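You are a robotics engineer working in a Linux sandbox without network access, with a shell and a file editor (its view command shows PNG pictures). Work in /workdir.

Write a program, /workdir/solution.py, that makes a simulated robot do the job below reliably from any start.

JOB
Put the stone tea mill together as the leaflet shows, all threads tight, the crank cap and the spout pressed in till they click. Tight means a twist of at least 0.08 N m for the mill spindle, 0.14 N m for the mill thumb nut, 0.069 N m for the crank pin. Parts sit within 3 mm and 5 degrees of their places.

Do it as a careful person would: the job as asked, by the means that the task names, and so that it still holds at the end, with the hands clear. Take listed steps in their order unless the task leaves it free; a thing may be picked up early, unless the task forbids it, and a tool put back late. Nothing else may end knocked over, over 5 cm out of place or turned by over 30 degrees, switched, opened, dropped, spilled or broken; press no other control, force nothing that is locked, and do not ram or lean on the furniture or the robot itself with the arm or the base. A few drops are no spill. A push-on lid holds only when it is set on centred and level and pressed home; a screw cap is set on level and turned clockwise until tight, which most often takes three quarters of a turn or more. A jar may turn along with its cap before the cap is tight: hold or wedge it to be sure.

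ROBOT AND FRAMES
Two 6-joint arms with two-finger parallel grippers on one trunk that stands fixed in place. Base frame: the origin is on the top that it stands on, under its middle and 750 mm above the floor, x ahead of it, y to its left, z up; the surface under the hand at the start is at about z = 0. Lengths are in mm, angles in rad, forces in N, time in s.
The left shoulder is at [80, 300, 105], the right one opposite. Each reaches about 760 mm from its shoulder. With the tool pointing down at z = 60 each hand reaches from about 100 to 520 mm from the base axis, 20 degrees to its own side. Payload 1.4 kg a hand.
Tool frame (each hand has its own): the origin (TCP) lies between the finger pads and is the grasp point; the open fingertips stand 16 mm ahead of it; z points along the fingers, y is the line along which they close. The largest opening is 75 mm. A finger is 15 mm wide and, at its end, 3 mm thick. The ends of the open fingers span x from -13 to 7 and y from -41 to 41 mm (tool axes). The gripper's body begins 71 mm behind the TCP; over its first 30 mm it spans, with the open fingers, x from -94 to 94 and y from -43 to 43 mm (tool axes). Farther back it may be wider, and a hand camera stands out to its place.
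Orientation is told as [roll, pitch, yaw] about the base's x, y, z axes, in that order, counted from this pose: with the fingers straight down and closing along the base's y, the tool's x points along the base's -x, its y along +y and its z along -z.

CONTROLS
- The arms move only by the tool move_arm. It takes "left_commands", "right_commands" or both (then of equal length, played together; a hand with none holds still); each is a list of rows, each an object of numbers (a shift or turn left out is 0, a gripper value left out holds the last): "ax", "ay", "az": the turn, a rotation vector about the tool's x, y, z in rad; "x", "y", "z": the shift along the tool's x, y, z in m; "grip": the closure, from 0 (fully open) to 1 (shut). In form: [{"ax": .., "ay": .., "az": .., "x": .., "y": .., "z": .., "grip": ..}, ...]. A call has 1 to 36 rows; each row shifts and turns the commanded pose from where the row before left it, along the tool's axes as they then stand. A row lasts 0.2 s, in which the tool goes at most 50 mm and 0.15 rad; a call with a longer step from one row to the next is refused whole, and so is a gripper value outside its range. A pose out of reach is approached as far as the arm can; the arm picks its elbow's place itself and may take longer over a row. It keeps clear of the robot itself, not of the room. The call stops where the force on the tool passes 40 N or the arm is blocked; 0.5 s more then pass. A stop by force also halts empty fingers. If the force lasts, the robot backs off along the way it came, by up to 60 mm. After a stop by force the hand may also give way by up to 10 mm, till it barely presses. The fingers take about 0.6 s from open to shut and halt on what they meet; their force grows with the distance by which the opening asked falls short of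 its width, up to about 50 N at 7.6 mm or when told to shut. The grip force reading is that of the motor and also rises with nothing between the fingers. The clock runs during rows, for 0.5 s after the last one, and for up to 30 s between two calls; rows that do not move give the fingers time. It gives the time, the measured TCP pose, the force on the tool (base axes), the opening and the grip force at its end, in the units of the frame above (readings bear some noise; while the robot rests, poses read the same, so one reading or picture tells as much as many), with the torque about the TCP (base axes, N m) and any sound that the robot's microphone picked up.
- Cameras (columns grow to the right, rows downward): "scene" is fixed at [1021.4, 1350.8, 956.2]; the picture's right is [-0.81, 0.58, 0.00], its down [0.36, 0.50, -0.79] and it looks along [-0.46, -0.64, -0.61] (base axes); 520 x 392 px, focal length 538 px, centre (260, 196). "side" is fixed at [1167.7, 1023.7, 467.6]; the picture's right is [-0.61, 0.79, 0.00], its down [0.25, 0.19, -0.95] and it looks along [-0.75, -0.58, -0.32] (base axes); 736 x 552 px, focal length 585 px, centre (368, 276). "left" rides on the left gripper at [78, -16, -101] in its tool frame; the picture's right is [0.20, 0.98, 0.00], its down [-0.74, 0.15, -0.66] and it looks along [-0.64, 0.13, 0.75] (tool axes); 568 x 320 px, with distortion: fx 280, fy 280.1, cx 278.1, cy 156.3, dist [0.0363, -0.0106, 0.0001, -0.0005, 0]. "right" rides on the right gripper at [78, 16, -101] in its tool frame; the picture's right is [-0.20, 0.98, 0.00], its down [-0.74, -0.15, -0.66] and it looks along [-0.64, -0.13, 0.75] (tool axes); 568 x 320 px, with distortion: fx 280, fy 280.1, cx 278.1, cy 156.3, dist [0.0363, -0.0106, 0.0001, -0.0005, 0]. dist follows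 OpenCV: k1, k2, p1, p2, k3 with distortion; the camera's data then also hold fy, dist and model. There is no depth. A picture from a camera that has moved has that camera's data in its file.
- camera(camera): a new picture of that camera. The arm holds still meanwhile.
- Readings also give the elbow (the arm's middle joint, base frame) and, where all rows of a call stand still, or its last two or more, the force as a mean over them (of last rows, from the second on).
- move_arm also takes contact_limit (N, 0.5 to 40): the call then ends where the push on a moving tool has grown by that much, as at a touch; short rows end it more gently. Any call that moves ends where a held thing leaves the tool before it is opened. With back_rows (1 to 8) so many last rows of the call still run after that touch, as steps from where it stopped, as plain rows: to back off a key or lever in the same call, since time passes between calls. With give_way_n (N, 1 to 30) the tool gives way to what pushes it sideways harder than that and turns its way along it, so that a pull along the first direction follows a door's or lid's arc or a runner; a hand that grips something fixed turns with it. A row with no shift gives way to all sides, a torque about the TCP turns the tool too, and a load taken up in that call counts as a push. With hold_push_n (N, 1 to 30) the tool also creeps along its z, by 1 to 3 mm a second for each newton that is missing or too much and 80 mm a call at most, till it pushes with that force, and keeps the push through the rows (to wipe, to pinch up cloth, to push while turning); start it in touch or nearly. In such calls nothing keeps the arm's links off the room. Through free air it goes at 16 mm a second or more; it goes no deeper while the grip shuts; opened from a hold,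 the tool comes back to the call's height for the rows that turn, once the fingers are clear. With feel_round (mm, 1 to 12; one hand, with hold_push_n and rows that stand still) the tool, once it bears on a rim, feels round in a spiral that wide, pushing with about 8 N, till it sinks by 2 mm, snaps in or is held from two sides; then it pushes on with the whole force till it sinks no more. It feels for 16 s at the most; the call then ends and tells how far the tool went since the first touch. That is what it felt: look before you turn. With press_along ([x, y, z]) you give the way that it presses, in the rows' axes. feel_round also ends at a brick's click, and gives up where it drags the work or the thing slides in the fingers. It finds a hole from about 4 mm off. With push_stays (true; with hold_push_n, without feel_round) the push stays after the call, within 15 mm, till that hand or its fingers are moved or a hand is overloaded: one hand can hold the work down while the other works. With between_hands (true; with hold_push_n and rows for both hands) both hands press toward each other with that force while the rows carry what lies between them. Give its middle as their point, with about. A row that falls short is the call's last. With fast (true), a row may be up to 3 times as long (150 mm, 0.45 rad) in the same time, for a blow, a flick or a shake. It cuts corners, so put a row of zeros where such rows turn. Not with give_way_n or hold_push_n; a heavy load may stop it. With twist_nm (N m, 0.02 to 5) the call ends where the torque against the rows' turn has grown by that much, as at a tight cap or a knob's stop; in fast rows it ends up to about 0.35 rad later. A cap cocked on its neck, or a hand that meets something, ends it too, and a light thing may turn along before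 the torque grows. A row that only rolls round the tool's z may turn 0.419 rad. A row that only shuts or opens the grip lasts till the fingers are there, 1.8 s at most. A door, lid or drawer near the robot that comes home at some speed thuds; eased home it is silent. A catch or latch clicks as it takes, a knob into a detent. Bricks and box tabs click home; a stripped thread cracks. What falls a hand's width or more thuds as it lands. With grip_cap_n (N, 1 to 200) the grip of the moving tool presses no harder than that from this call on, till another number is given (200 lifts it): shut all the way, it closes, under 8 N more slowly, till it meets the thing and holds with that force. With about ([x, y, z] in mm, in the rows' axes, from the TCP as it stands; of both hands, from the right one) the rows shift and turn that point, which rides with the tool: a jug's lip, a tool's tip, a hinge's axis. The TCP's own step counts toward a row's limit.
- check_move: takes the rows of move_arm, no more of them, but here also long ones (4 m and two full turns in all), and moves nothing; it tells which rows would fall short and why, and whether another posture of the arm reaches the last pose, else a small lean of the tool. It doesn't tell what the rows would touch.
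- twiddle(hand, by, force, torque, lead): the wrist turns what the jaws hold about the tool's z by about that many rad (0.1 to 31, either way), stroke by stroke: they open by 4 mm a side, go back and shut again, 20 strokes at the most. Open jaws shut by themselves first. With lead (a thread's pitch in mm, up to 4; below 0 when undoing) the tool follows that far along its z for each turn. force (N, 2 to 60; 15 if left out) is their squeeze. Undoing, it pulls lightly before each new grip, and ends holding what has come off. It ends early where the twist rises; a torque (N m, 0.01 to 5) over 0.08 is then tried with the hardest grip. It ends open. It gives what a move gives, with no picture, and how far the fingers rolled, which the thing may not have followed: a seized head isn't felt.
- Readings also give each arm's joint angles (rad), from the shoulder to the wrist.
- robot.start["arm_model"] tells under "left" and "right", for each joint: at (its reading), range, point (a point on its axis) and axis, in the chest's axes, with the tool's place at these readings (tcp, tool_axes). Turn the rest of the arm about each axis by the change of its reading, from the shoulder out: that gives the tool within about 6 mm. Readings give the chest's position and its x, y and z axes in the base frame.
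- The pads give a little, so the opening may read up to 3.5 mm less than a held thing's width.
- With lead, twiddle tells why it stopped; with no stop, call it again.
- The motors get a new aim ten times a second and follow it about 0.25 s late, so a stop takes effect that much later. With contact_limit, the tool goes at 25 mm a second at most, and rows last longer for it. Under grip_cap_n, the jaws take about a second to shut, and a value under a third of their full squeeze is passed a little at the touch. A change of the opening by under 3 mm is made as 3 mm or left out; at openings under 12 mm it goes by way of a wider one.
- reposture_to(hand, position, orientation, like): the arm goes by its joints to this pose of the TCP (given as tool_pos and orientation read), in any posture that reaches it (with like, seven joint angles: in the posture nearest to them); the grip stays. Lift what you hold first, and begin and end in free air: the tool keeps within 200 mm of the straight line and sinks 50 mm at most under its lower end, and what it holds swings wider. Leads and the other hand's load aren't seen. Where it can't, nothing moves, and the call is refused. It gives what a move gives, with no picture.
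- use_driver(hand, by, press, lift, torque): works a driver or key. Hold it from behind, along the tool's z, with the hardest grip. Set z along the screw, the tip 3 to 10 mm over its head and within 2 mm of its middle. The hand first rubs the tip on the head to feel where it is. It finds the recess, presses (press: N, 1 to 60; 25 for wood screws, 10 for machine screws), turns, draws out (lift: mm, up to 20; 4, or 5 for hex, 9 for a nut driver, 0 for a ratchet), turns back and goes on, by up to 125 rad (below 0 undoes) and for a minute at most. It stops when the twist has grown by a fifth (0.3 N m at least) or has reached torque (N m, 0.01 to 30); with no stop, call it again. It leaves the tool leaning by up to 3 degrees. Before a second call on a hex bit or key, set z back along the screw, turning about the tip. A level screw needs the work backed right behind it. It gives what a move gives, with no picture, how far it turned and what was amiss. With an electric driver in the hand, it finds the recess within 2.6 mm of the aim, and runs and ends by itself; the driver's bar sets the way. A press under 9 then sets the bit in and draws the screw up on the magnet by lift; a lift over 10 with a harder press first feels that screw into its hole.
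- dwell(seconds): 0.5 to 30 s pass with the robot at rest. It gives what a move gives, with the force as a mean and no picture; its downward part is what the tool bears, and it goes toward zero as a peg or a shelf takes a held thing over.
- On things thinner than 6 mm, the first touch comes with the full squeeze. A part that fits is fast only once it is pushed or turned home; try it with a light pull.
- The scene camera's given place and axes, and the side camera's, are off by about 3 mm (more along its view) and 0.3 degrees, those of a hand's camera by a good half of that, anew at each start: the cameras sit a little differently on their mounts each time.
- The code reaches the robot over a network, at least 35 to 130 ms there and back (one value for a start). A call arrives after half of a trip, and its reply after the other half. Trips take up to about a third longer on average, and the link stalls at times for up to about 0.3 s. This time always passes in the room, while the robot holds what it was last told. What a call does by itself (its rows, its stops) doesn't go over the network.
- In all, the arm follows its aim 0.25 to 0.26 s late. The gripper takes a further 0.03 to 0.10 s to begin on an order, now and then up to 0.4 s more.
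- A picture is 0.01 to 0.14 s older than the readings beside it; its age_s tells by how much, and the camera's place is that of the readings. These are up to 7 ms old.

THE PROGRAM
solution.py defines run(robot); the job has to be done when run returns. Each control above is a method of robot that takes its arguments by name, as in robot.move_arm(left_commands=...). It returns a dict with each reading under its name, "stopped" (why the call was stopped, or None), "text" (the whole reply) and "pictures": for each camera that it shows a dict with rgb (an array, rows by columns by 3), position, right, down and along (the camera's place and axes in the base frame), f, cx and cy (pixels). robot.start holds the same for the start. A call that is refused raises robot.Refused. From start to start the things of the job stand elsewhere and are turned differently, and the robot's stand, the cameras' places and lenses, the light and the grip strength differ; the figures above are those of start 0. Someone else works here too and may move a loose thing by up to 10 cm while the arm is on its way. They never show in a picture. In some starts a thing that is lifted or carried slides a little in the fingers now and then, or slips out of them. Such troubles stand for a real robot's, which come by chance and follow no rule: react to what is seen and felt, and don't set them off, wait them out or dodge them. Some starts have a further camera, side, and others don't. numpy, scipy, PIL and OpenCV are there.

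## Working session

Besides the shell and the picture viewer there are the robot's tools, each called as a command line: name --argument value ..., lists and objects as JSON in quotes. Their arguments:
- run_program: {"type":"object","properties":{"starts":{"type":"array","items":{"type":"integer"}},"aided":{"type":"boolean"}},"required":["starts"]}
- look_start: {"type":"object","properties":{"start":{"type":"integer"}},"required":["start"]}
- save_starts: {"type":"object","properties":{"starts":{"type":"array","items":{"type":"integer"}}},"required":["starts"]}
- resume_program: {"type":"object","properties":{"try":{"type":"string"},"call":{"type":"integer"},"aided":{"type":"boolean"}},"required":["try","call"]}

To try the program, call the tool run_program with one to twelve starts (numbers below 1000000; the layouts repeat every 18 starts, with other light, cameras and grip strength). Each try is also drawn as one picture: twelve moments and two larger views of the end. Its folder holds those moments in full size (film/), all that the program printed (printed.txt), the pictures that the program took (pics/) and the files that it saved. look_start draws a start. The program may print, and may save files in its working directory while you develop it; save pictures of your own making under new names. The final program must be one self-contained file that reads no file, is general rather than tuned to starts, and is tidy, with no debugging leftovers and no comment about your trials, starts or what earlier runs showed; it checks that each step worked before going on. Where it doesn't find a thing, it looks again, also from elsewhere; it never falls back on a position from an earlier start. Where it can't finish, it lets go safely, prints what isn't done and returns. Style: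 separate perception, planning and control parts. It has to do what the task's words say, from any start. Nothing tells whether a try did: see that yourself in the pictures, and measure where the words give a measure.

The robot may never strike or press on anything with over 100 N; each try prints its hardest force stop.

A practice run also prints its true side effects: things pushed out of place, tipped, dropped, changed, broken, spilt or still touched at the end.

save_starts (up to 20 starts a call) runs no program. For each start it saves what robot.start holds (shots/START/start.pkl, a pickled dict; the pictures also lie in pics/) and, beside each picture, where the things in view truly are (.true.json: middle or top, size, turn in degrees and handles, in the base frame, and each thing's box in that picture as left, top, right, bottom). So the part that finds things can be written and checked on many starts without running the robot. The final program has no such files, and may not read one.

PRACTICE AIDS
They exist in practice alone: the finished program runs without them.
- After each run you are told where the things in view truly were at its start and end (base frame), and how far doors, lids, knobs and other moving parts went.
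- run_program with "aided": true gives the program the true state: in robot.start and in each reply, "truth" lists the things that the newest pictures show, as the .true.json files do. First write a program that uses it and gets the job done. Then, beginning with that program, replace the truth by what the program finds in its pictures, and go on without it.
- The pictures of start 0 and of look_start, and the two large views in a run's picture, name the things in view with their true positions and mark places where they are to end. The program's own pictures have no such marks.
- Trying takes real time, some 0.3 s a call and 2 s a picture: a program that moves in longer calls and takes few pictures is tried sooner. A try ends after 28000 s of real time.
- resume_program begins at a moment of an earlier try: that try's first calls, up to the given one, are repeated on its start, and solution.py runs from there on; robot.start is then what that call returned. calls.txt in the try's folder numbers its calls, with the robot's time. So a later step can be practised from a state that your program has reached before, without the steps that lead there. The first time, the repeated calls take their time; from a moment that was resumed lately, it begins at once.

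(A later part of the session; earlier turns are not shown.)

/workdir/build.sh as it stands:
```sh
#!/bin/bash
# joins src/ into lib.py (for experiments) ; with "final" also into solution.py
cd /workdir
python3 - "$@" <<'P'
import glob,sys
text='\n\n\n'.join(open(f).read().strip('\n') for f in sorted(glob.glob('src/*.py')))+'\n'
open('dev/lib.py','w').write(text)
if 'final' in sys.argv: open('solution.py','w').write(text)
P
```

```bash
cd /workdir && sed -n 300,600p src/60_job.py
```

```text
        """Take a part to its seat, by way of the table where no single grasp serves."""
        thing, seat = self.scene[step.name], (self.scene[step.host], shift(*step.seat) @ shift(z=step.rest))
        self.turned = 0.0
        for _ in range(5):
            stop = None
            if thing.rides_on(Tool):
                arm, = (arm for arm in self.arms if arm.tool is thing.parent)
            elif thing.fallen:
                self.stand_up(replace(step, width=65) if step.name == SPOUT else step)
                continue
            else:
                transfer = self.planner.transfer(step)
                arm, stop = transfer.arm, transfer.stop
                self.pick(step, arm, transfer.grasp)
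            landing = self.planner.landing(step, arm) if stop is None else None
            if landing is None:
                self.put_down(step, arm, self.planner.put_aside(step, arm) if stop is None else stop)
                continue
            thing.haunts = [seat] + [haunt for haunt in thing.haunts if haunt[0] is not seat[0]]
            self.set_on(step, arm, landing)
            self.look(arm, *self.bearers(thing), thing)
            if self.seated(step):
                return
            break
        raise Trouble(f"the {thing.name} isn't on its seat")

    # ---- turning and pressing ------------------------------------------------------------------------

    @staticmethod
    def arc(arm, place, grasp, start, end, angle=0.14):
        """Commands that swing the hand round the upright axis through a place."""
        lag = (arm.command - arm.tool.reading)[2, 3]
        azimuths = np.linspace(start, end, 2 + int(abs(end - start) / angle))[1:]
        return [shift(z=lag) @ arm.tool.reading_for(upright(*place, azimuth) @ grasp) for azimuth in azimuths]

    def take_for_turning(self, step, gap):
        """Bring an open hand round a seated part. Return the arm, the tool's pose at azimuth 0 over the part's
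        foot, and the least, the present and the greatest azimuth."""
        thing = self.scene[step.name]
        arm, lean, *ends = self.planner.strokes(step)
        grasp, middle = hold(step.tip, lean), np.mean(ends)
        self.reach_for(arm, thing, inverse(thing.pose) @ upright(*thing.pose[:3, 3], middle) @ grasp, gap)
        for k, way in enumerate((-1, 1)):
            while not arm.allows(self.arc(arm, thing.pose[:3, 3], grasp, middle, ends[k] + 0.05 * way)):
                ends[k] -= 0.15 * way
                if (ends[k] - middle) * way < 0:
                    raise Blocked(f"the {arm.side} arm can't turn the {thing.name}")
        return arm, grasp, ends[0], middle, ends[1]

    def screw(self, step):
        """Turn a part stroke by stroke until it is down and the twist has stayed high for three strokes."""
        thing, gap = self.scene[step.name], step.width + 18
        arm, grasp, low, middle, high = self.take_for_turning(step, gap)

        def tool(azimuth):
            return upright(*thing.pose[:3, 3], azimuth) @ grasp

        def azimuth():
            return middle + wrap(yaw_of(arm.pose @ inverse(grasp)) - middle)

        start, firm = middle, 0
        for count in range(20 + int(50 / (high - low))):
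            arm.close(step.force)
            if not arm.spans(step.width):
                self.doubt(thing)
                raise Trouble(f"the fingers missed the {thing.name}")
            end = max(low, start - 0.45) if firm else low
            why = arm.attempt([arm.command] + self.arc(arm, thing.pose[:3, 3], grasp, start, end),
                              **({} if firm else dict(twist_nm=0.12)))
            if why and "torque" not in why:
                raise Blocked(f"the {arm.side} arm {why}")
            turned = start - azimuth()
            self.turned += turned
            firm = firm + 1 if why or arm.sense("ft_torque")[2] > 0.13 else 0
            if not firm and self.misfit(step)[1] > 0:
                thing.nominal = shift(z=-0.9 * turned / (2 * np.pi)) @ thing.nominal
            if count % 4 == 0 or firm:
                thing.loosen(spread(0.3, 0.5, 0.005, 0))
                self.look(arm, *self.bearers(thing))
            if firm >= 3:
                if self.turned > 5.5 * 2 * np.pi or self.misfit(step)[1] < 1.5:
                    return self.let_go(arm, release(step))
                firm = 0
            arm.open(gap)
            start = min(high, azimuth() + 0.45) if firm else high
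            arm.play(straight(arm.command, arm.command_for(tool(azimuth())))
                     + self.arc(arm, thing.pose[:3, 3], grasp, azimuth(), start, 0.25), fast=True)
            arm.settle(tool(start), PAD, 2.2, 1.5, 1)
        raise Trouble(f"the {thing.name} doesn't get tight")

    def align(self, step):
        """Turn the runner by its hub until the crank points away from the spout."""
        for _ in range(6):
            self.inspect(self.crank)
            miss = wrap(yaw_of(self.mill.pose) - yaw_of(self.runner.pose))
            if abs(miss) < (6 if step is RUNNER else 2.5) * DEG:
                return
            arm, grasp, low, middle, high = self.take_for_turning(RUNNER, opening(RUNNER))
            swing, place = np.clip(miss, low - high, high - low), self.runner.pose[:3, 3]
            start = np.clip(middle, low - min(swing, 0), high - max(swing, 0))
            arm.play([arm.command] + self.arc(arm, place, grasp, middle, start))
            arm.close(45)
            self.runner.loosen(spread(0.3, 0.2, 0.003, 0.05), twist=np.r_[0, 0, 0, 0, 0, 0.93 * swing])
            arm.play(self.arc(arm, place, grasp, start, start + swing))
            arm.open(opening(RUNNER))
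            arm.play(self.arc(arm, place, grasp, start + swing, middle))
            self.let_go(arm, opening(RUNNER))
        raise Trouble("the crank doesn't turn")

    def swing(self, _step):
        """Where no hand could bring the spout in level, push the mill round by its board's front corner."""
        for _ in range(3):
            angle = self.planner.swing()
            if abs(angle) < DEG:
                return
            self.shove(angle)

    def shove(self, angle):
        """Keep asking the hand to be a little inside the board: the push grows until the mill gives way."""
        mill, way = self.mill, np.sign(angle)
        arm, tool = self.planner.shove(angle)
        goal, lever = yaw_of(mill.pose) + angle, CORNER[0] - PIVOT[0, 3]

        def inside(depth, height=0.0):
            return mill.pose @ shift(0, way * depth, height) @ tool

        self.travel(arm, self.planner.room(arm).backed(inside(-16, 20), 30), 0.0, inside(-16))
        self.look(arm, mill)
        arm.go(inside(-16, 20))
        arm.go(inside(-16), 8)
        arm.settle(inside(-16), TIP, 3, 1.5)
        arm.go(inside(0), 6)
        for _ in range(14 + int(abs(angle) * lever / 6)):
            arm.go(inside(10), 6)
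            _, depth, rise = carry(inverse(mill.pose) @ arm.pose, TIP) - carry(tool, TIP)
            if rise > 8:
                break
            swing = way * max(way * depth, 0) / lever
            mill.loosen(spread(30, 0, 0, 0.12) * np.sqrt(swing * angle), mill.local @ PIVOT, np.r_[[0] * 5, swing])
            if way * wrap(goal - yaw_of(mill.pose)) < DEG:
                break
        arm.relax()
        arm.go(inside(-14))
        arm.go(inside(-14, 25))
        with suppress(Trouble):
            self.inspect(mill)
        self.survey([mill])

    @staticmethod
    def push(arm, point, most, enough=lambda force: False):
        """Press down at a point of the tool, harder and harder, until it clicks or the hand slips off."""
        start = carry(arm.pose, point)
        for force in range(4, most + 1, 4):
            if (arm.clicked or arm.attempt(arm.bearing(-force, point)) or enough(force)
                    or np.linalg.norm(carry(arm.pose, point) - start) > 15 or arm.sense("ft_force")[2] > 34):
                break
        arm.attempt(arm.bearing(0.0))

    def press(self, step):
        """Push a part home with the shut fingertips."""
        thing = self.scene[step.name]
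        if not self.clicked(step):
            arm, tool = self.planner.poke(step)
            above = self.planner.seat(step) @ shift(z=20) @ tool
            self.travel(arm, self.planner.room(arm).backed(above, 25), 0.0, self.planner.seat(step) @ tool)
            self.look(arm, *self.bearers(thing), thing)
            above = self.planner.seat(step) @ shift(z=14) @ tool
            arm.go(above)
            arm.settle(above, TIP, 1.0, 3)
            arm.go(self.planner.seat(step) @ tool, 5)
            self.push(arm, TIP, 44)
            arm.slide(20 * UP)
            arm.go(self.planner.room(arm).backed(arm.pose, 30))
            thing.loosen(spread(1, 2, 0.03, 0))
            self.look(arm, *self.bearers(thing), thing)
        if not self.clicked(step):
            raise Trouble(f"the {thing.name} doesn't click")

    # ---- the steps -----------------------------------------------------------------------------------

    def work(self, step):
        """Do what is left of a step."""
        thing = self.scene[step.name]
        self.survey([self.mill, thing])
        for needed in (self.mill, thing):
            if needed.lost:
                raise Trouble(f"the {needed.name} isn't to be found")
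        if self.seated(step):
            self.inspect(thing)
        if not self.seated(step):
            self.done.discard(step)
            if step.prepare and not thing.rides_on(Tool):
                getattr(self, step.prepare)(step)
            self.bring(step)
        if step not in self.done:
            if step.finish:
                getattr(self, step.finish)(step)
            turn_left = yaw_of(thing.local) * (step is RUNNER)
            thing.put(thing.parent, upright(*step.seat, turn_left), spread(0.4, 0.4, 0.004, 0.02 * (step is RUNNER)))
            self.done.add(step)

    def recover(self, step, trouble):
        """Get the working hand clear, and note what has become of the part."""
        arm, thing = self.active, self.scene[step.name]
        if arm is None:
            return
        if arm.aim is not None:
            arm.failures.append((arm.aim, 2 * BARRED if isinstance(trouble, Blocked) else 2.0))
        held = thing.parent is arm.tool
        arm.play([arm.command] * 3)
        if arm.strain > 10:
            arm.relax()
        if held:
            if arm.holds:
                return self.lift(step, arm)
            thing.put(None, shift(*thing.pose[:2, 3]), np.zeros(6))
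            thing.trust, self.glances[thing] = Thing.LOST, 0
        if held or self.planner.room(arm).judge(arm.pose[None], FULL_GAP)[0][0] < 25:
            self.let_go(arm, max(arm.gap, release(step)) * arm.holds)

    def fit(self, step):
        """Work at a step until it is done. Return what stands in the way, or None."""
        trouble = None
        for arm in self.arms:
            arm.failures, arm.clicked = [], False
        for _ in range(self.ATTEMPTS):
            try:
                return self.work(step)
            except Trouble as caught:
                trouble = caught
                with suppress(Trouble):
                    self.recover(step, trouble)
        return trouble

    def review(self, step):
        """Look at a loose part once more, and put it back if it has been moved. Return what is amiss, or None."""
        thing = self.scene[step.name]
        with suppress(Trouble):
            return self.inspect(thing)
        with suppress(Trouble):
            self.survey([thing])
        if thing.lost:
            return Trouble("it can't be seen on its seat")
        return self.fit(step) if self.misfit(step)[0] > 15 else None

    def leave(self):
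        """Put down what is still held, and take the hands away."""
        for step in STEPS:
            for arm in self.arms:
                if self.scene[step.name].parent is arm.tool:
                    with suppress(Trouble):
                        self.put_down(step, arm, self.planner.put_aside(step, arm))
        with suppress(Trouble):
            self.park()

    def run(self):
        for arm in self.arms:
            arm.play(straight(arm.command, rest_pose(arm)))
        with suppress(Trouble):
            self.survey(list(self.scene.things.values()))
        for act, step in [(self.fit, step) for step in STEPS] + [(self.review, LID), (self.review, SIEVE)]:
            trouble = act(step)
            if trouble:
                self.done.discard(step)
                print(f"Stopped at the {step.name}: {trouble}.")
                break
        self.leave()
        missing = [step.name for step in STEPS if step not in self.done]
        print("Not fitted: " + ", ".join(missing) + "." if missing else "The mill is put together.")


def run(robot):
    Assembly(robot).run()
```

```bash
cd /workdir && sed -n 195,240p src/40_planning.py; cat tmp/s1.py; echo ----; cat tmp/s2.py; echo ----; cat tmp/s1_base.txt; echo; cat tmp/l1.py
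```

```text
    def _exits(self, tool, gap):
        """Poses by which to leave or to come to a pose: higher ones, tipped outward as far as the arm needs."""
        outward = unit(np.r_[tool[:2, 3] - self.arm.kinematics.base, 0])
        exits = [tool]
        for rise, out in itertools.product((70, 150, 250), (0, -100, 70)):
            place = tool[:3, 3] + rise * UP + out * outward
            options = np.array([pose(turn(np.cross(outward, UP) * tip) @ tool[:3, :3], place)
                                for tip in np.arange(0, 0.9, 0.1)])
            room, margin = self.judge(options, gap)
            exits += list(options[(margin > LEAST_MARGIN) & (room > 10)][:1])
        return exits


@dataclass
class Transfer:
    """One carry of a part: the arm, the tool's pose in the part's frame, and where the part is put down on
    the way (None: it goes straight to its seat)."""

    cost: float
    arm: "Arm"
    grasp: np.ndarray
    stop: np.ndarray = None


class Planner:
    TAKE = ((0, 0), (0, 25), (0, 50), (30, 0))

    def __init__(self, scene, arms, finder):
        self.scene, self.arms, self.finder, self.mill = scene, arms, finder, scene["mill base"]

    def room(self, arm, *ignore):
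        other, = (one for one in self.arms if one is not arm)
        return Room(self.scene, arm, other, ignore)

    def viewpoint(self, points, worths, seen, detail, active):
        """The arm and the pose whose picture adds most to how well (0 to 1) the points have been seen, and how
        well it shows each. detail is the wanted number of pixels to a millimetre."""
        options, floor = [], 320 if self.scene["leaflet"].lost else 0
        for arm in self.arms:
            tools = lookouts(arm)
            room, margin = self.room(arm).judge(tools, FULL_GAP, carried=True)
            tools = tools[(room > 35) & (margin > 0.1) & (tools[:, 2, 3] > floor)]
            cameras = tools @ arm.mount
            quality = np.array([arm.lens.sharpness(camera, points) for camera in cameras]).clip(0, detail) / detail
            way = np.abs(arm.tool.angles_for(tools)[0] - arm.tool.angles).max(1) + 4 * (active not in (arm, None))
            effort = 1 + way / 12 + sum(penalty * (np.linalg.norm(tools[:, :3, 3] - failed[:3, 3], axis=1) < 130)
import sys; sys.path.insert(0,'/workdir/dev')
from dv import *
RUNS=sorted([os.path.basename(p) for r in('014','015','017') for p in glob.glob(f'/workdir/runs/{r}_start*')],key=nat)
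def views(run,job):
    for l in open(f'/workdir/runs/{run}/log.txt'):
        if l.startswith('====='): break
        m=re.match(r'\s*(\d+)\s+scan',l)
        if not m: continue
        n=int(m.group(1)); sc,v=dump(run,n); cam=v.camera
        if cam.parent is None: job.overhead.nominal=cam.nominal; v.camera=job.overhead
        else:
            a=job.arms[int(cam.parent.kinematics.base[1]<0)]; a.camera.nominal=cam.nominal; a.tool.kinematics=cam.parent.kinematics; a.tool.read(cam.parent.reading); v.camera=a.camera
        yield n,v
def wrong(t,TR):
    names=['paper cup','other paper cup'] if 'cup' in t.name else [t.name]
    if any(n not in TR for n in names) and not any(n in TR and separation(true_pose(TR[n]),t.pose)[0]<30 for n in names): return None
    return not any(np.linalg.norm((true_pose(TR[n])-t.pose)[:2,3])<(45 if n=='leaflet' else 25) and (n not in TURNED or abs(wrap(yaw_of(t.pose)-yaw_of(true_pose(TR[n]))))<.2) for n in names if n in TR)
if __name__=='__main__':
    part,of=map(int,sys.argv[1:3])
    for run in (sys.argv[3:] or RUNS)[part::of]:
        k=int(run.split('start')[1])%18; job=Assembly(Fake(k)); TR=shot_truth(k); ev=Counter(); t0=time.process_time(); last=0; cnt=0
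        things=[job.scene[n] for n in PATCHES if n not in PEGS]
        for n,v in views(run,job):
            job.finder.scan(v); cnt+=1
            for t in things:
                if not t.lost and wrong(t,TR): ev[t.name.split()[-1]+'?!'[t.trust-1]]+=1
            if any(t.trust<2 or wrong(t,TR) for t in things if t.name not in BYSTANDERS): last=cnt
        print(run,'done after %d/%d'%(last+1,cnt),'false',dict(ev),'END',[t.name.split()[-1]+'-?!'[t.trust]+'X'*bool(t.trust and wrong(t,TR)) for t in things if t.trust<2-(t.name in BYSTANDERS) or wrong(t,TR)],'cpu%.0f'%(time.process_time()-t0),flush=True)
----
import sys; sys.path.insert(0,'/workdir/dev'); sys.path.insert(0,'/workdir/tmp')
from s1 import *
ims=[]
for run in sys.argv[2:]:
    k=int(run.split('start')[1])%18; job=Assembly(Fake(k)); TR=shot_truth(k); seen=set()
    things=[job.scene[n] for n in PATCHES if n not in PEGS]
    for c,(n,v) in enumerate(views(run,job)):
        job.finder.scan(v)
        for t in things:
            if t.trust==2 and wrong(t,TR) and t not in seen:
                seen.add(t); u=v.pixels(v.camera.pose,carry(t.pose,t.middle)); r=max(40,1.1*t.size*v.focal[0]/np.linalg.norm(t.pose[:3,3]-v.camera.pose[:3,3]))
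                crop=np.r_[np.maximum(u-r,0),u+r]; ims.append(overlay(job.scene,v,[t],170/r,f'{run[9:]}/{n} {t.name} {job.finder.scores[t]:.2f}',crop=crop))
                print(run,n,t.name,t.pose[:2,3],yaw_of(t.pose)/DEG,true_pose(TR[t.name])[:2,3],TR[t.name]['yaw'])
        if c>6: break
cv2.imwrite(sys.argv[1],tile(ims,5))
----
014_start36 done after 12/11 false {} END ['bowl?', 'spout?'] cpu35
014_start37 done after 9/13 false {'sieve?': 3, 'stone?': 1} END [] cpu28
014_start38 done after 18/17 false {'sieve?': 3, 'spout?': 6} END ['spout?', 'cup-'] cpu34
014_start39 done after 7/7 false {'sieve?': 6} END [] cpu15
014_start40 done after 8/8 false {'sieve?': 3} END [] cpu20
014_start41 done after 3/5 false {} END [] cpu13
014_start42 done after 5/6 false {} END [] cpu23
014_start43 done after 2/3 false {} END [] cpu6
014_start44 done after 15/15 false {'sieve?': 5, 'spout?': 3, 'stone?': 3} END [] cpu24
014_start45 done after 7/8 false {} END [] cpu22
014_start46 done after 8/17 false {} END [] cpu31
014_start47 done after 11/10 false {'spout?': 3} END ['sieve?'] cpu30
015_start48 done after 6/6 false {'bowl?': 3, 'sieve?': 1} END [] cpu18
015_start49 done after 8/8 false {'leaflet?': 5, 'leaflet!': 3} END ['leaflet!X'] cpu32
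015_start50 done after 5/7 false {} END [] cpu22
015_start51 done after 20/19 false {'leaflet!': 19, 'sieve!': 19, 'stone?': 2, 'bowl?': 13} END ['leaflet!X', 'bowl?X', 'sieve!X'] cpu33
015_start52 done after 10/10 false {'leaflet?': 6, 'stone?': 2, 'board?': 4} END ['cup-'] cpu36
015_start53 done after 5/7 false {'leaflet?': 7} END ['leaflet?X'] cpu23
015_start54 done after 3/5 false {} END [] cpu13
015_start55 done after 4/9 false {} END [] cpu19
015_start56 done after 21/20 false {'spout?': 19, 'stone?': 7} END ['spout?X'] cpu69
015_start57 done after 5/10 false {'bowl?': 4, 'sieve?': 2, 'spout?': 3} END [] cpu23
015_start58 done after 5/6 false {} END [] cpu18
015_start59 done after 3/5 false {'sieve?': 2} END [] cpu15
017_start0 done after 3/5 false {'leaflet?': 2, 'leaflet!': 3} END ['leaflet!X'] cpu15
017_start1 done after 4/5 false {} END [] cpu14
017_start12 done after 20/19 false {'leaflet!': 19, 'bowl?': 2, 'stone?': 2, 'base?': 1, 'base!': 14} END ['leaflet!X', 'base!X'] cpu36
017_start16 done after 6/12 false {'stone?': 4} END [] cpu23
017_start2 done after 24/23 false {'spout!': 22, 'leaflet?': 2, 'leaflet!': 17} END ['leaflet!X', 'hopper?', 'spout!X'] cpu27
017_start4 done after 9/9 false {'sieve?': 3} END [] cpu25
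017_start5 done after 4/8 false {} END [] cpu15
017_start7 done after 2/7 false {} END [] cpu13

import sys; sys.path.insert(0,'/workdir/dev')
from dv import *
# (start, name, centre, first call, last call)
CASES=[]
for s in (0,1,2,4,5,7,16):
    L=open(f'runs/017_start{s}/log.txt').read().split('\n'); call=0; prev=None
    for l in L:
        m=re.match(r'\s*(\d+) ',l)
        if m: call=int(m.group(1))
        if l.startswith('toppled'): prev=call
        m=re.match(r'TRUTH (.*) \(\[(.*?)\]',l)
        if m and prev: CASES.append((s,m.group(1),np.array(eval(m.group(2))),prev,call)); prev=None
if __name__=='__main__':
    rows=[]
    for s,name,c,a,b in CASES:
        ims=[]
        for n in range(a,b+1):
            if not os.path.exists(f'runs/017_start{s}/d/{n:04d}.pkl'): continue
            sc,v=dump(f'017_start{s}',n); C=v.camera.pose
            if not v.covers(C,c[None],15)[0] or not sc.open_to(C[:3,3],c[None],[sc[name]])[0]: continue
            d=np.linalg.norm(C[:3,3]-c); u=v.pixels(C,c); r=int(45*v.focal[0]/d)
            im=cv2.getRectSubPix(v.rgb[:,:,::-1].copy(),(2*r,2*r),tuple(map(float,u))); im=cv2.resize(im,(130,130),interpolation=cv2.INTER_CUBIC)
            cv2.putText(im,f'{s}/{n} {d:.0f}',(2,12),0,.4,(0,255,255),1); ims.append((d,im))
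        ims=[im for d,im in sorted(ims,key=lambda x:x[0])[:6]]; print(s,name,c,a,b,len(ims))
        rows+=ims+[np.zeros((130,130,3),np.uint8)]*(6-len(ims))
    cv2.imwrite('tmp/a.png',tile(rows,12))
```

```bash
cd /workdir && cat dev/harness.py dev/full.py dev/fall.py; ls dev; cat dev/dv.py 2>/dev/null || cat dv.py; ls runs | tail -40; df -h . | tail -1
```

```text
"""dev harness: logging, overlays, state saving around lib.Job"""
from dv import *
import lib,traceback,copy
class Spy:
    def __init__(s,r,n=0): s.r=r; s.start=r.start; s.Refused=r.Refused; s.truth={}; s.n=n; s.t=r.start['t']; s.note(r.start)
    def note(s,rep):
        s.t=rep.get('t',s.t)
        for t in rep.get('truth') or []: s.truth[t['name']]=t
    def __getattr__(s,n):
        f=getattr(s.r,n)
        def call(**kw):
            s.n+=1; rep=f(**kw); s.note(rep)
            if n=='check_move' and 'fall short' in rep['text']: log('   CHECK',rep['text'][:300].replace('\n',' | '))
            return rep
        return call
LOG=None; G={}
def log(*a,show=False):
    global LOG
    if LOG is None: LOG=open('log.txt','a')
    print(*a,file=LOG,flush=True)
    if show: print(*a)
def caller(depth=2):
    names=[f.name for f in traceback.extract_stack()[:-depth] if f.filename.endswith('lib.py') and f.name not in('play','attempt','fit','run','work')]
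    return '.'.join(names[-2:])
def f1(v,n=1): return '('+','.join('%.*f'%(n,x) for x in v)+')'
_attempt=Arm.attempt
def attempt(a,commands,gaps=None,**o):
    why=_attempt(a,commands,gaps,**o); r=a.reply; job=G['job']; lag=a.tool.reading[:3,3]-commands[-1][:3,3]
    extra=[l for l in r['text'].split('\n') if not re.match(r'(t|left_[\w ]+|right_[\w ]+|chest \w+):|(left|right) joints allow',l) and l.strip() and not l.startswith('stops so far') and not l.startswith('stopped in')]
    rel=''
    st=G.get('step')
    if st and job.scene[st.name].known and job.scene[st.host].known:
        th=job.scene[st.name]; D=inverse(job.planner.seat(st))@th.pose
        if th.parent is a.tool and np.abs(D[:2,3]).max()<20: rel=' rel'+f1(D[:3,3])+f1(D[:2,2]/DEG)
    log('%4d %6.1f %s %-20s n%-2d p%s lag%s F%s Tz%.2f g%.1f/%.0f%s %s %s'%(a.robot.n,r['t'],a.side[0],caller(),len(commands),f1(a.pose[:3,3],0),f1(lag),f1(a.sense('ft_force'),0),a.sense('ft_torque')[2],a.gap,a.sense('gripper_force'),rel,why or '',' | '.join(extra)[:260]))
    return why
Arm.attempt=attempt
_observe=Scene.observe
def observe(sc,view,things,least=.4,near=False):
    if G.get('quiet'): return _observe(sc,view,things,least,near)
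    P={t:t.pose for t in things}; C=view.camera.pose
    sh=_observe(sc,view,things,least,near); n=G['job'].robot.n
    if things and things[0].name=='fingers':
        if sh and min(sh.values())<.55: log('        fingers',short(sh))
        return sh
    moved=' '.join('%s%s'%(t.name.split()[-1],f1((t.pose-P[t])[:3,3])) for t in things if np.abs((t.pose-P[t])[:3,3]).max()>1.5)
    if sh: log('%4d        look %-16s cam%s %s %s'%(n,caller(),f1((view.camera.pose-C)[:3,3]),short(sh),moved))
    return sh
Scene.observe=observe
_choose=Scene.choose
def choose(sc,view,things,guesses,least):
    P=things[0].pose; G['quiet']=True; count=[0]
    def counted(g):
        def f(): count[0]+=1; g()
        return f
    try: top=_choose(sc,view,things,[(h,counted(g)) for h,g in guesses],least)
    finally: G['quiet']=False
    D=things[0].pose
    log('%4d        need %s=%.2f guesses %d moved %s %.1fdeg'%(G['job'].robot.n,things[0].name.split()[-1],top,count[0],f1((D-P)[:3,3]),separation(P,D)[1]/DEG)); return top
Scene.choose=choose
_view=Arm.view
def view(a):
    v=_view(a); keep(v); return v
Arm.view=view
def keep(v):
    job=G['job']; G['view']=v
    if G.get('dump',True): os.makedirs('d',exist_ok=True); pickle.dump((job.scene,v.camera,v.hand,v.rgb,v.focal,v.centre,v.lens),open(f'd/{job.robot.n:04d}.pkl','wb'))
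def draw(v,label):
    job=G['job']; os.makedirs('v',exist_ok=True)
    cv2.imwrite(f'v/{job.robot.n:04d}.jpg',overlay(job.scene,v,job.scene.in_view(v) or [job.mill][:job.mill.known],label=f'{job.robot.n} {label}'))
_look=Skills.look
def look(job,arm,*needed):
    try: return _look(job,arm,*needed)
    finally: draw(G['view'],caller(1))
Skills.look=look
_scan=Finder.scan
def scan(F,v):
    if not v.hand: keep(v)
    t0=time.process_time(); G['quiet']=True
    try: _scan(F,v)
    finally: G['quiet']=False
    log('%4d        scan %s cpu%.1f'%(G['job'].robot.n,' '.join('%s%s%s'%(t.name.split()[-1],'-?!'[0 if t.lost else t.trust],'' if t.lost or t.parent else '%.2f(%.0f,%.0f)'%(F.scores.get(t,0),*t.pose[:2,3])) for t in F.scene.things.values() if not(t.parent and t.trust==2)),time.process_time()-t0))
    draw(v,'scan')
Finder.scan=scan
_doubt=Skills.doubt
def doubt(job,t): log('        DOUBT',t.name); _doubt(job,t)
Skills.doubt=doubt
_recover=Assembly.recover
def recover(job,st,e):
    log('TROUBLE',st.name,'|',str(e)[:110],'| call',job.robot.n,'in',caller_of(e),show=True); save(job,f't{job.robot.n}')
    try: _recover(job,st,e)
    except Trouble as e2: log('   in recover:',e2,show=True); raise
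Assembly.recover=recover
def caller_of(e): return '.'.join(f.name for f in traceback.extract_tb(e.__traceback__) if f.filename.endswith('lib.py') and f.name not in('fit','work','play'))
_fit=Assembly.fit
def fit(job,st):
    again=False; G['step']=st; log('=====',STEPS.index(st),st.name); r=_fit(job,st)
    if not r and not again: report(job,st); save(job,f's{STEPS.index(st)}')
    return r
Assembly.fit=fit
for _n in('transfer','swing','strokes'):
    def wrapped(P,*st,f=getattr(Planner,_n),n=_n):
        t0=time.process_time(); r=f(P,*st)
        log('        plan',n,{'transfer':lambda:'%s cost %.1f stop %s'%(r.arm.side,r.cost,r.stop is not None and f1(r.stop[:2,3],0)),'swing':lambda:'%.0f deg'%(r/DEG),'strokes':lambda:r[0].side+f1(np.array(r[1:])/DEG,0)}[n](),'cpu%.1f'%(time.process_time()-t0)); return r
    setattr(Planner,_n,wrapped)
def start_number(): return int(re.search(r'start(\d+)',os.getcwd()).group(1))
def save(job,name):
    r=job.robot; job.robot=None; reps=[a.reply for a in job.arms]
    for a in job.arms: a.robot=None; a.reply={k:v for k,v in a.reply.items() if k!='pictures'}
    pickle.dump((r.n,job),open(f'{name}.state','wb'))
    job.robot=r
    for a,rep in zip(job.arms,reps): a.robot=r; a.reply=rep
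    log('SAVED',name,'call',r.n,'t',r.t)
def load(robot,path):
    n,job=pickle.load(open(path,'rb')); job.robot=Spy(robot,n)
    for a in job.arms: a.robot=job.robot
    G['job']=job; return job
def fresh(robot):
    job=G['job']=Assembly(Spy(robot)); return job
def report(job,st):
    th=job.scene[st.name]; D=inverse(job.mill.pose)@th.pose
    log('DONE %s call %d t %.0f in mill %s yaw %.0f'%(st.name,job.robot.n,job.robot.t,f1(D[:3,3]),yaw_of(D)/DEG))
def begin(job):
    for arm in job.arms: arm.play(straight(arm.command,rest_pose(arm)))
    job.survey(list(job.scene.things.values())); log('SURVEY t',job.robot.t,show=True)
def ghosts(job):
    init=Room.__init__
    def more(room,scene,*a,**k):
        init(room,scene,*a,**k); M=job.mill.pose
        for n,p in(('runner stone',(0,0,100)),('crank',(0,0,100)),('copper hopper',(0,0,131)),('hopper lid',(0,0,174)),('crank grip',(-80.6,0,136)),('crank cap',(-80.6,0,180))):
            t=scene[n]; T=M@shift(*p); room.solids.append((t.shape,inverse(T),carry(T,t.middle),t.size))
    Room.__init__=more
_travel=Skills.travel
def travel(job,arm,goal,gap=None,then=None):
    try: return _travel(job,arm,goal,gap,then)
    except Trouble as e:
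        if 'clear way' in str(e):
            room=job.planner.room(arm); g=max(gap or 0,arm.gap); job.noway=goal
            log('  NO WAY',arm.side,f1(arm.pose[:3,3],0),'->',f1(goal[:3,3],0),room.judge(np.array([arm.pose,goal]),g,True),'routes',len(list(room.route(goal,g))))
        raise
Skills.travel=travel
import sys; sys.path.insert(0,'/workdir/dev')
from harness import *
def run(robot): fresh(robot).run()
import sys; sys.path.insert(0,'/workdir/dev')
from harness import *
BY={s.name.split()[-1]:s for s in STEPS}
PLAN={1:'+sieve spindle spout',2:'+sieve sleeve hopper',0:'nut grip sleeve',4:'pin cap spindle',7:'grip spout',16:'+bowl cap nut',12:'spout pin',5:'hopper spindle'}
def tr(job,name):
    t=job.robot.truth.get(name); th=job.scene[name]
    log('TRUTH',name,t and (t['centre'],t.get('size'),t.get('yaw')),'est',f1(carry(th.pose,th.middle)),'tilt %.0f yaw %.0f trust %d'%(tilt_of(th.pose)/DEG,yaw_of(th.pose@inverse(th.rest))/DEG,th.trust),show=True)
def topple(job,st,rng):
    th=job.scene[st.name]; P=job.planner; sp=st.name==SPOUT; rest=th.rests[rng.integers(1,len(th.rests))]
    holds=np.array([upright(yaw=y+sp*np.pi/2)@hold(st.tip,l*DEG) for y in(0,np.pi) for l in(55,45,35,-35,-45)])
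    turns=spins([0] if sp else AZIMUTHS); spots=P.free_spots(th)[:40]; best=(np.inf,)
    for spot in spots[rng.permutation(len(spots))[:4]]:
        stops=shift(*spot)@shift(z=25)@spins(AZIMUTHS+rng.uniform(0,.2))@rest
        for arm in job.arms:
            room=P.room(arm,th); a=room.cost(th.pose@turns@holds[:,None],opening(st),P.TAKE); b=room.cost(stops@holds[:,None],opening(st),P.TAKE)+rng.uniform(0,1,len(stops))
            c=a.min(1)+b.min(1); h=c.argmin()
            if c[h]<best[0]: best=(c[h],arm,turns[a[h].argmin()],holds[h],stops[b[h].argmin()])
    if len(best)==1: raise Trouble('cannot topple')
    _,arm,t,h,stop=best
    job.pick(st,arm,t@h); job.put_down(st,arm,stop@inverse(t)); log('toppled',st.name,f1(stop[:3,3]),show=True)
    th.put(None,shift(*th.pose[:2,3]+rng.normal(0,30,2)),np.zeros(6)); th.trust,job.glances[th]=0,0
def run(robot):
    job=fresh(robot); k=start_number(); rng=np.random.default_rng(k); begin(job)
    for n in PLAN[k].split():
        st=BY[n.lstrip('+')]; th=job.scene[st.name]; G['step']=st; log('=====',n)
        if st.name==SPOUT: st=replace(st,width=65)
        try:
            if n[0]=='+':
                t=job.planner.transfer(st); job.pick(st,t.arm,t.grasp); job.put_down(st,t.arm,job.planner.put_aside(st,t.arm)); log('moved',st.name,show=True); continue
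            topple(job,st,rng); save(job,'f'+n)
        except Trouble as e:
            with suppress(Trouble): job.recover(st,e)
            continue
        for a in job.arms: a.failures=[]
        for i in range(4):
            try:
                job.survey([th]); tr(job,st.name)
                if th.lost or not th.fallen: break
                job.stand_up(st)
            except Trouble as e:
                with suppress(Trouble): job.recover(st,e)
    job.leave()
__pycache__
crop.py
dv.py
ed.py
ex.py
fall.py
full.py
geo.py
geo2.py
harness.py
kin.py
lg.sh
lib.py
millmodel.py
mock.py
multi.py
partmodel.py
refine.py
sheet.py
st.sh
xp.py
"""dev helpers around lib"""
import sys,pickle,glob,json,time,re,os
from lib import *
np.set_printoptions(precision=2,suppress=True,linewidth=170)
def nat(s): return [int(t) if t.isdigit() else t for t in re.split(r'(\d+)',s)]
HEIGHT={'mill base':110,'peg board':20,'mill spindle':59.3,'brass sleeve':40,'runner stone':46,'mill thumb nut':17,'crank pin':65,'crank grip':44,'crank cap':16,'copper hopper':50,'hopper lid':33,'powder bowl':34,'powder sieve':18,'bamboo spout':18,'paper cup':146,'other paper cup':146,'leaflet':265}
def true_pose(t):
    T=upright(*t['centre'],np.radians(t['yaw']))@shift(z=-HEIGHT[t['name']]/2)
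    return T@shift({'mill base':-40,'runner stone':22.5}.get(t['name'],0))
def shot_truth(k):
    T={}
    for f in glob.glob(f'/workdir/shots/{k}/pics/*.true.json'):
        for t in json.load(open(f))['things']:
            if t['name']=='paper cup' and 'paper cup' in T and T['paper cup']['centre']!=t['centre']: T['other paper cup']=t
            else: T[t['name']]=t
    if 'leaflet' not in T and k in LEAF: T['leaflet']=dict(name='leaflet',centre=[*LEAF[k][:2],133],yaw=LEAF[k][2])
    return T
LEAF={0:(-59,641,89),3:(-22,643,89),4:(-96,640,90),5:(-107,679,89),6:(-106,712,89),7:(704,-436,-91),9:(-96,640,90),14:(42,628,94)}
def seed(scene,truth,sig=1.0,noise=0,rng=None):
    for n,t in truth.items():
        if n in SHAPES and n not in PEGS:
            T=true_pose(t); T[2,3]=0
            if noise: T[:2,3]+=rng.normal(0,noise,2)
            scene[n].put(None,T,spread(max(sig,noise),.3,.002,.015 if n in('mill base','peg board','runner stone','bamboo spout','leaflet') else 0)); scene[n].trust=2
    for n,p in PEGS.items(): scene[n].put(scene['peg board'],shift(*p),spread(.4,.1,.005,0))
def overlay(scene,view,things=None,scale=2,label='',gamma=.8,crop=None):
    things=[t for t in scene.things.values() if t.known] if things is None else things
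    im=cv2.resize((255*(view.rgb[:,:,::-1]/255.)**gamma).astype(np.uint8),None,fx=scale,fy=scale,interpolation=cv2.INTER_CUBIC)
    for t,e in scene.edges(view,things).items():
        if len(e)==0: continue
        m,c=e.measure(view,.45)
        for u,ok in zip(e.pixels,(c>0)&(np.abs(m)<.9)):
            cv2.circle(im,tuple(np.round(((u+.5)*scale-.5)*16).astype(int).tolist()),13,(0,255,0) if ok else (0,0,255),-1,cv2.LINE_AA,4)
    if crop: im=im[int(crop[1]*scale):int(crop[3]*scale),int(crop[0]*scale):int(crop[2]*scale)].copy()
    cv2.putText(im,label,(4,16),0,.5,(0,255,255),1); return im
def tile(ims,cols):
    h=max(i.shape[0] for i in ims);w=max(i.shape[1] for i in ims)
    ims=[cv2.copyMakeBorder(i,0,h-i.shape[0],0,w-i.shape[1],0) for i in ims]
    while len(ims)%cols: ims.append(np.zeros_like(ims[0]))
    return np.vstack([np.hstack(ims[i:i+cols]) for i in range(0,len(ims),cols)])
class Fake:
    def __init__(s,k): s.start=pickle.load(open(f'/workdir/shots/{k}/start.pkl','rb'))
    def camera(s,camera): return {'pictures':{camera:s.pic}}
def short(sh): return ' '.join('%s=%.2f'%(t.name.split()[-1],v) for t,v in sh.items())
def dpose(A,B):
    D=inverse(A)@B; return np.r_[D[:3,3],turn_vector(D[:3,:3])/DEG]
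def reshape(t):
    n=Thing(Filter(),t.name,SHAPES.get(t.name.rstrip(' 0123456789'),t.shape)); t.shape,t.corners,t.middle,t.size=n.shape,n.corners,n.middle,n.size
def upgrade(sc):
    for n in SHAPES:
        if n not in sc.things:
            sc.things[n]=Thing(sc.estimate,n,SHAPES[n])
            if n=='crank': sc[n].put(sc['runner stone'],np.eye(4),np.zeros(6))
    for t in sc.things.values(): reshape(t)
def dump(run,n):
    sc,cam,hand,rgb,focal,centre,lens=pickle.load(open(f'/workdir/runs/{run}/d/{n:04d}.pkl','rb'))
    return sc,View(dict(rgb=rgb,f=focal[0],fy=focal[1],cx=centre[0]+.5,cy=centre[1]+.5,dist=lens),cam,hand)
def replay(s):
    """survey of run 013: job, truth and a generator of views"""
    st,rec,truth=pickle.load(open(f'/workdir/runs/013_start{s}/survey.pkl','rb'))
    r=Fake(s%18); r.start=st; job=Assembly(r)
    def views():
        for side,rep,p in rec:
            if side=='scene':
                cam=Frame(job.scene.estimate); cam.put(None,picture_pose(p),spread(3,5,.005,.005)); yield side,View(p,cam)
            else:
                a=job.arms[side=='right']; a.reply=rep; r.pic=p; yield side,a.view()
    return job,truth,views()
SURVEYS=(18,19,21,22,23,24,25,26,27,30,31,32)
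013_start27
013_start30
013_start31
013_start32
014_start36
014_start37
014_start38
014_start39
014_start40
014_start41
014_start42
014_start43
014_start44
014_start45
014_start46
014_start47
015_start48
015_start49
015_start50
015_start51
015_start52
015_start53
015_start54
015_start55
015_start56
015_start57
015_start58
015_start59
016_start0
016_start1
016_start12
016_start7
017_start0
017_start1
017_start12
017_start16
017_start2
017_start4
017_start5
017_start7
/dev/vda        252G   17G   65G  21% /
```

```bash
cd /workdir && sed -i 's/crop=np.r_\[np.maximum(u-r,0),u+r\]/crop=list(np.r_[np.maximum(u-r,0),u+r])/' tmp/s2.py && ./build.sh && OMP_NUM_THREADS=1 python3 tmp/s2.py tmp/a.png 015_start49 015_start51 017_start0 017_start12 017_start2
```

```text
015_start49 18 leaflet [203.47 791.23] 179.13851077691797 [ 622. -192.] -90.0
015_start51 3 leaflet [ 861.77 -301.11] 24.089948033343546 [ 619. -142.] -89.0
015_start51 3 powder sieve [ 97.19 129.25] 0.0 [157. 225.] -114.0
017_start0 9 leaflet [729.42 199.14] 90.12417993414468 [-59. 641.] 89
017_start12 3 leaflet [ 799.84 -127.42] 91.35260980879605 [ 693. -190.] -90.0
017_start12 18 mill base [ 315.92 -160.31] -126.64231391335589 [ 315.3  -155.01] -89.0
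017_start2 6 bamboo spout [  61.79 -123.91] 67.10364030389971 [  58. -122.] -112.0
017_start2 23 leaflet [ 685.86 -103.83] 90.47842782089224 [578. -85.] -90.0
```

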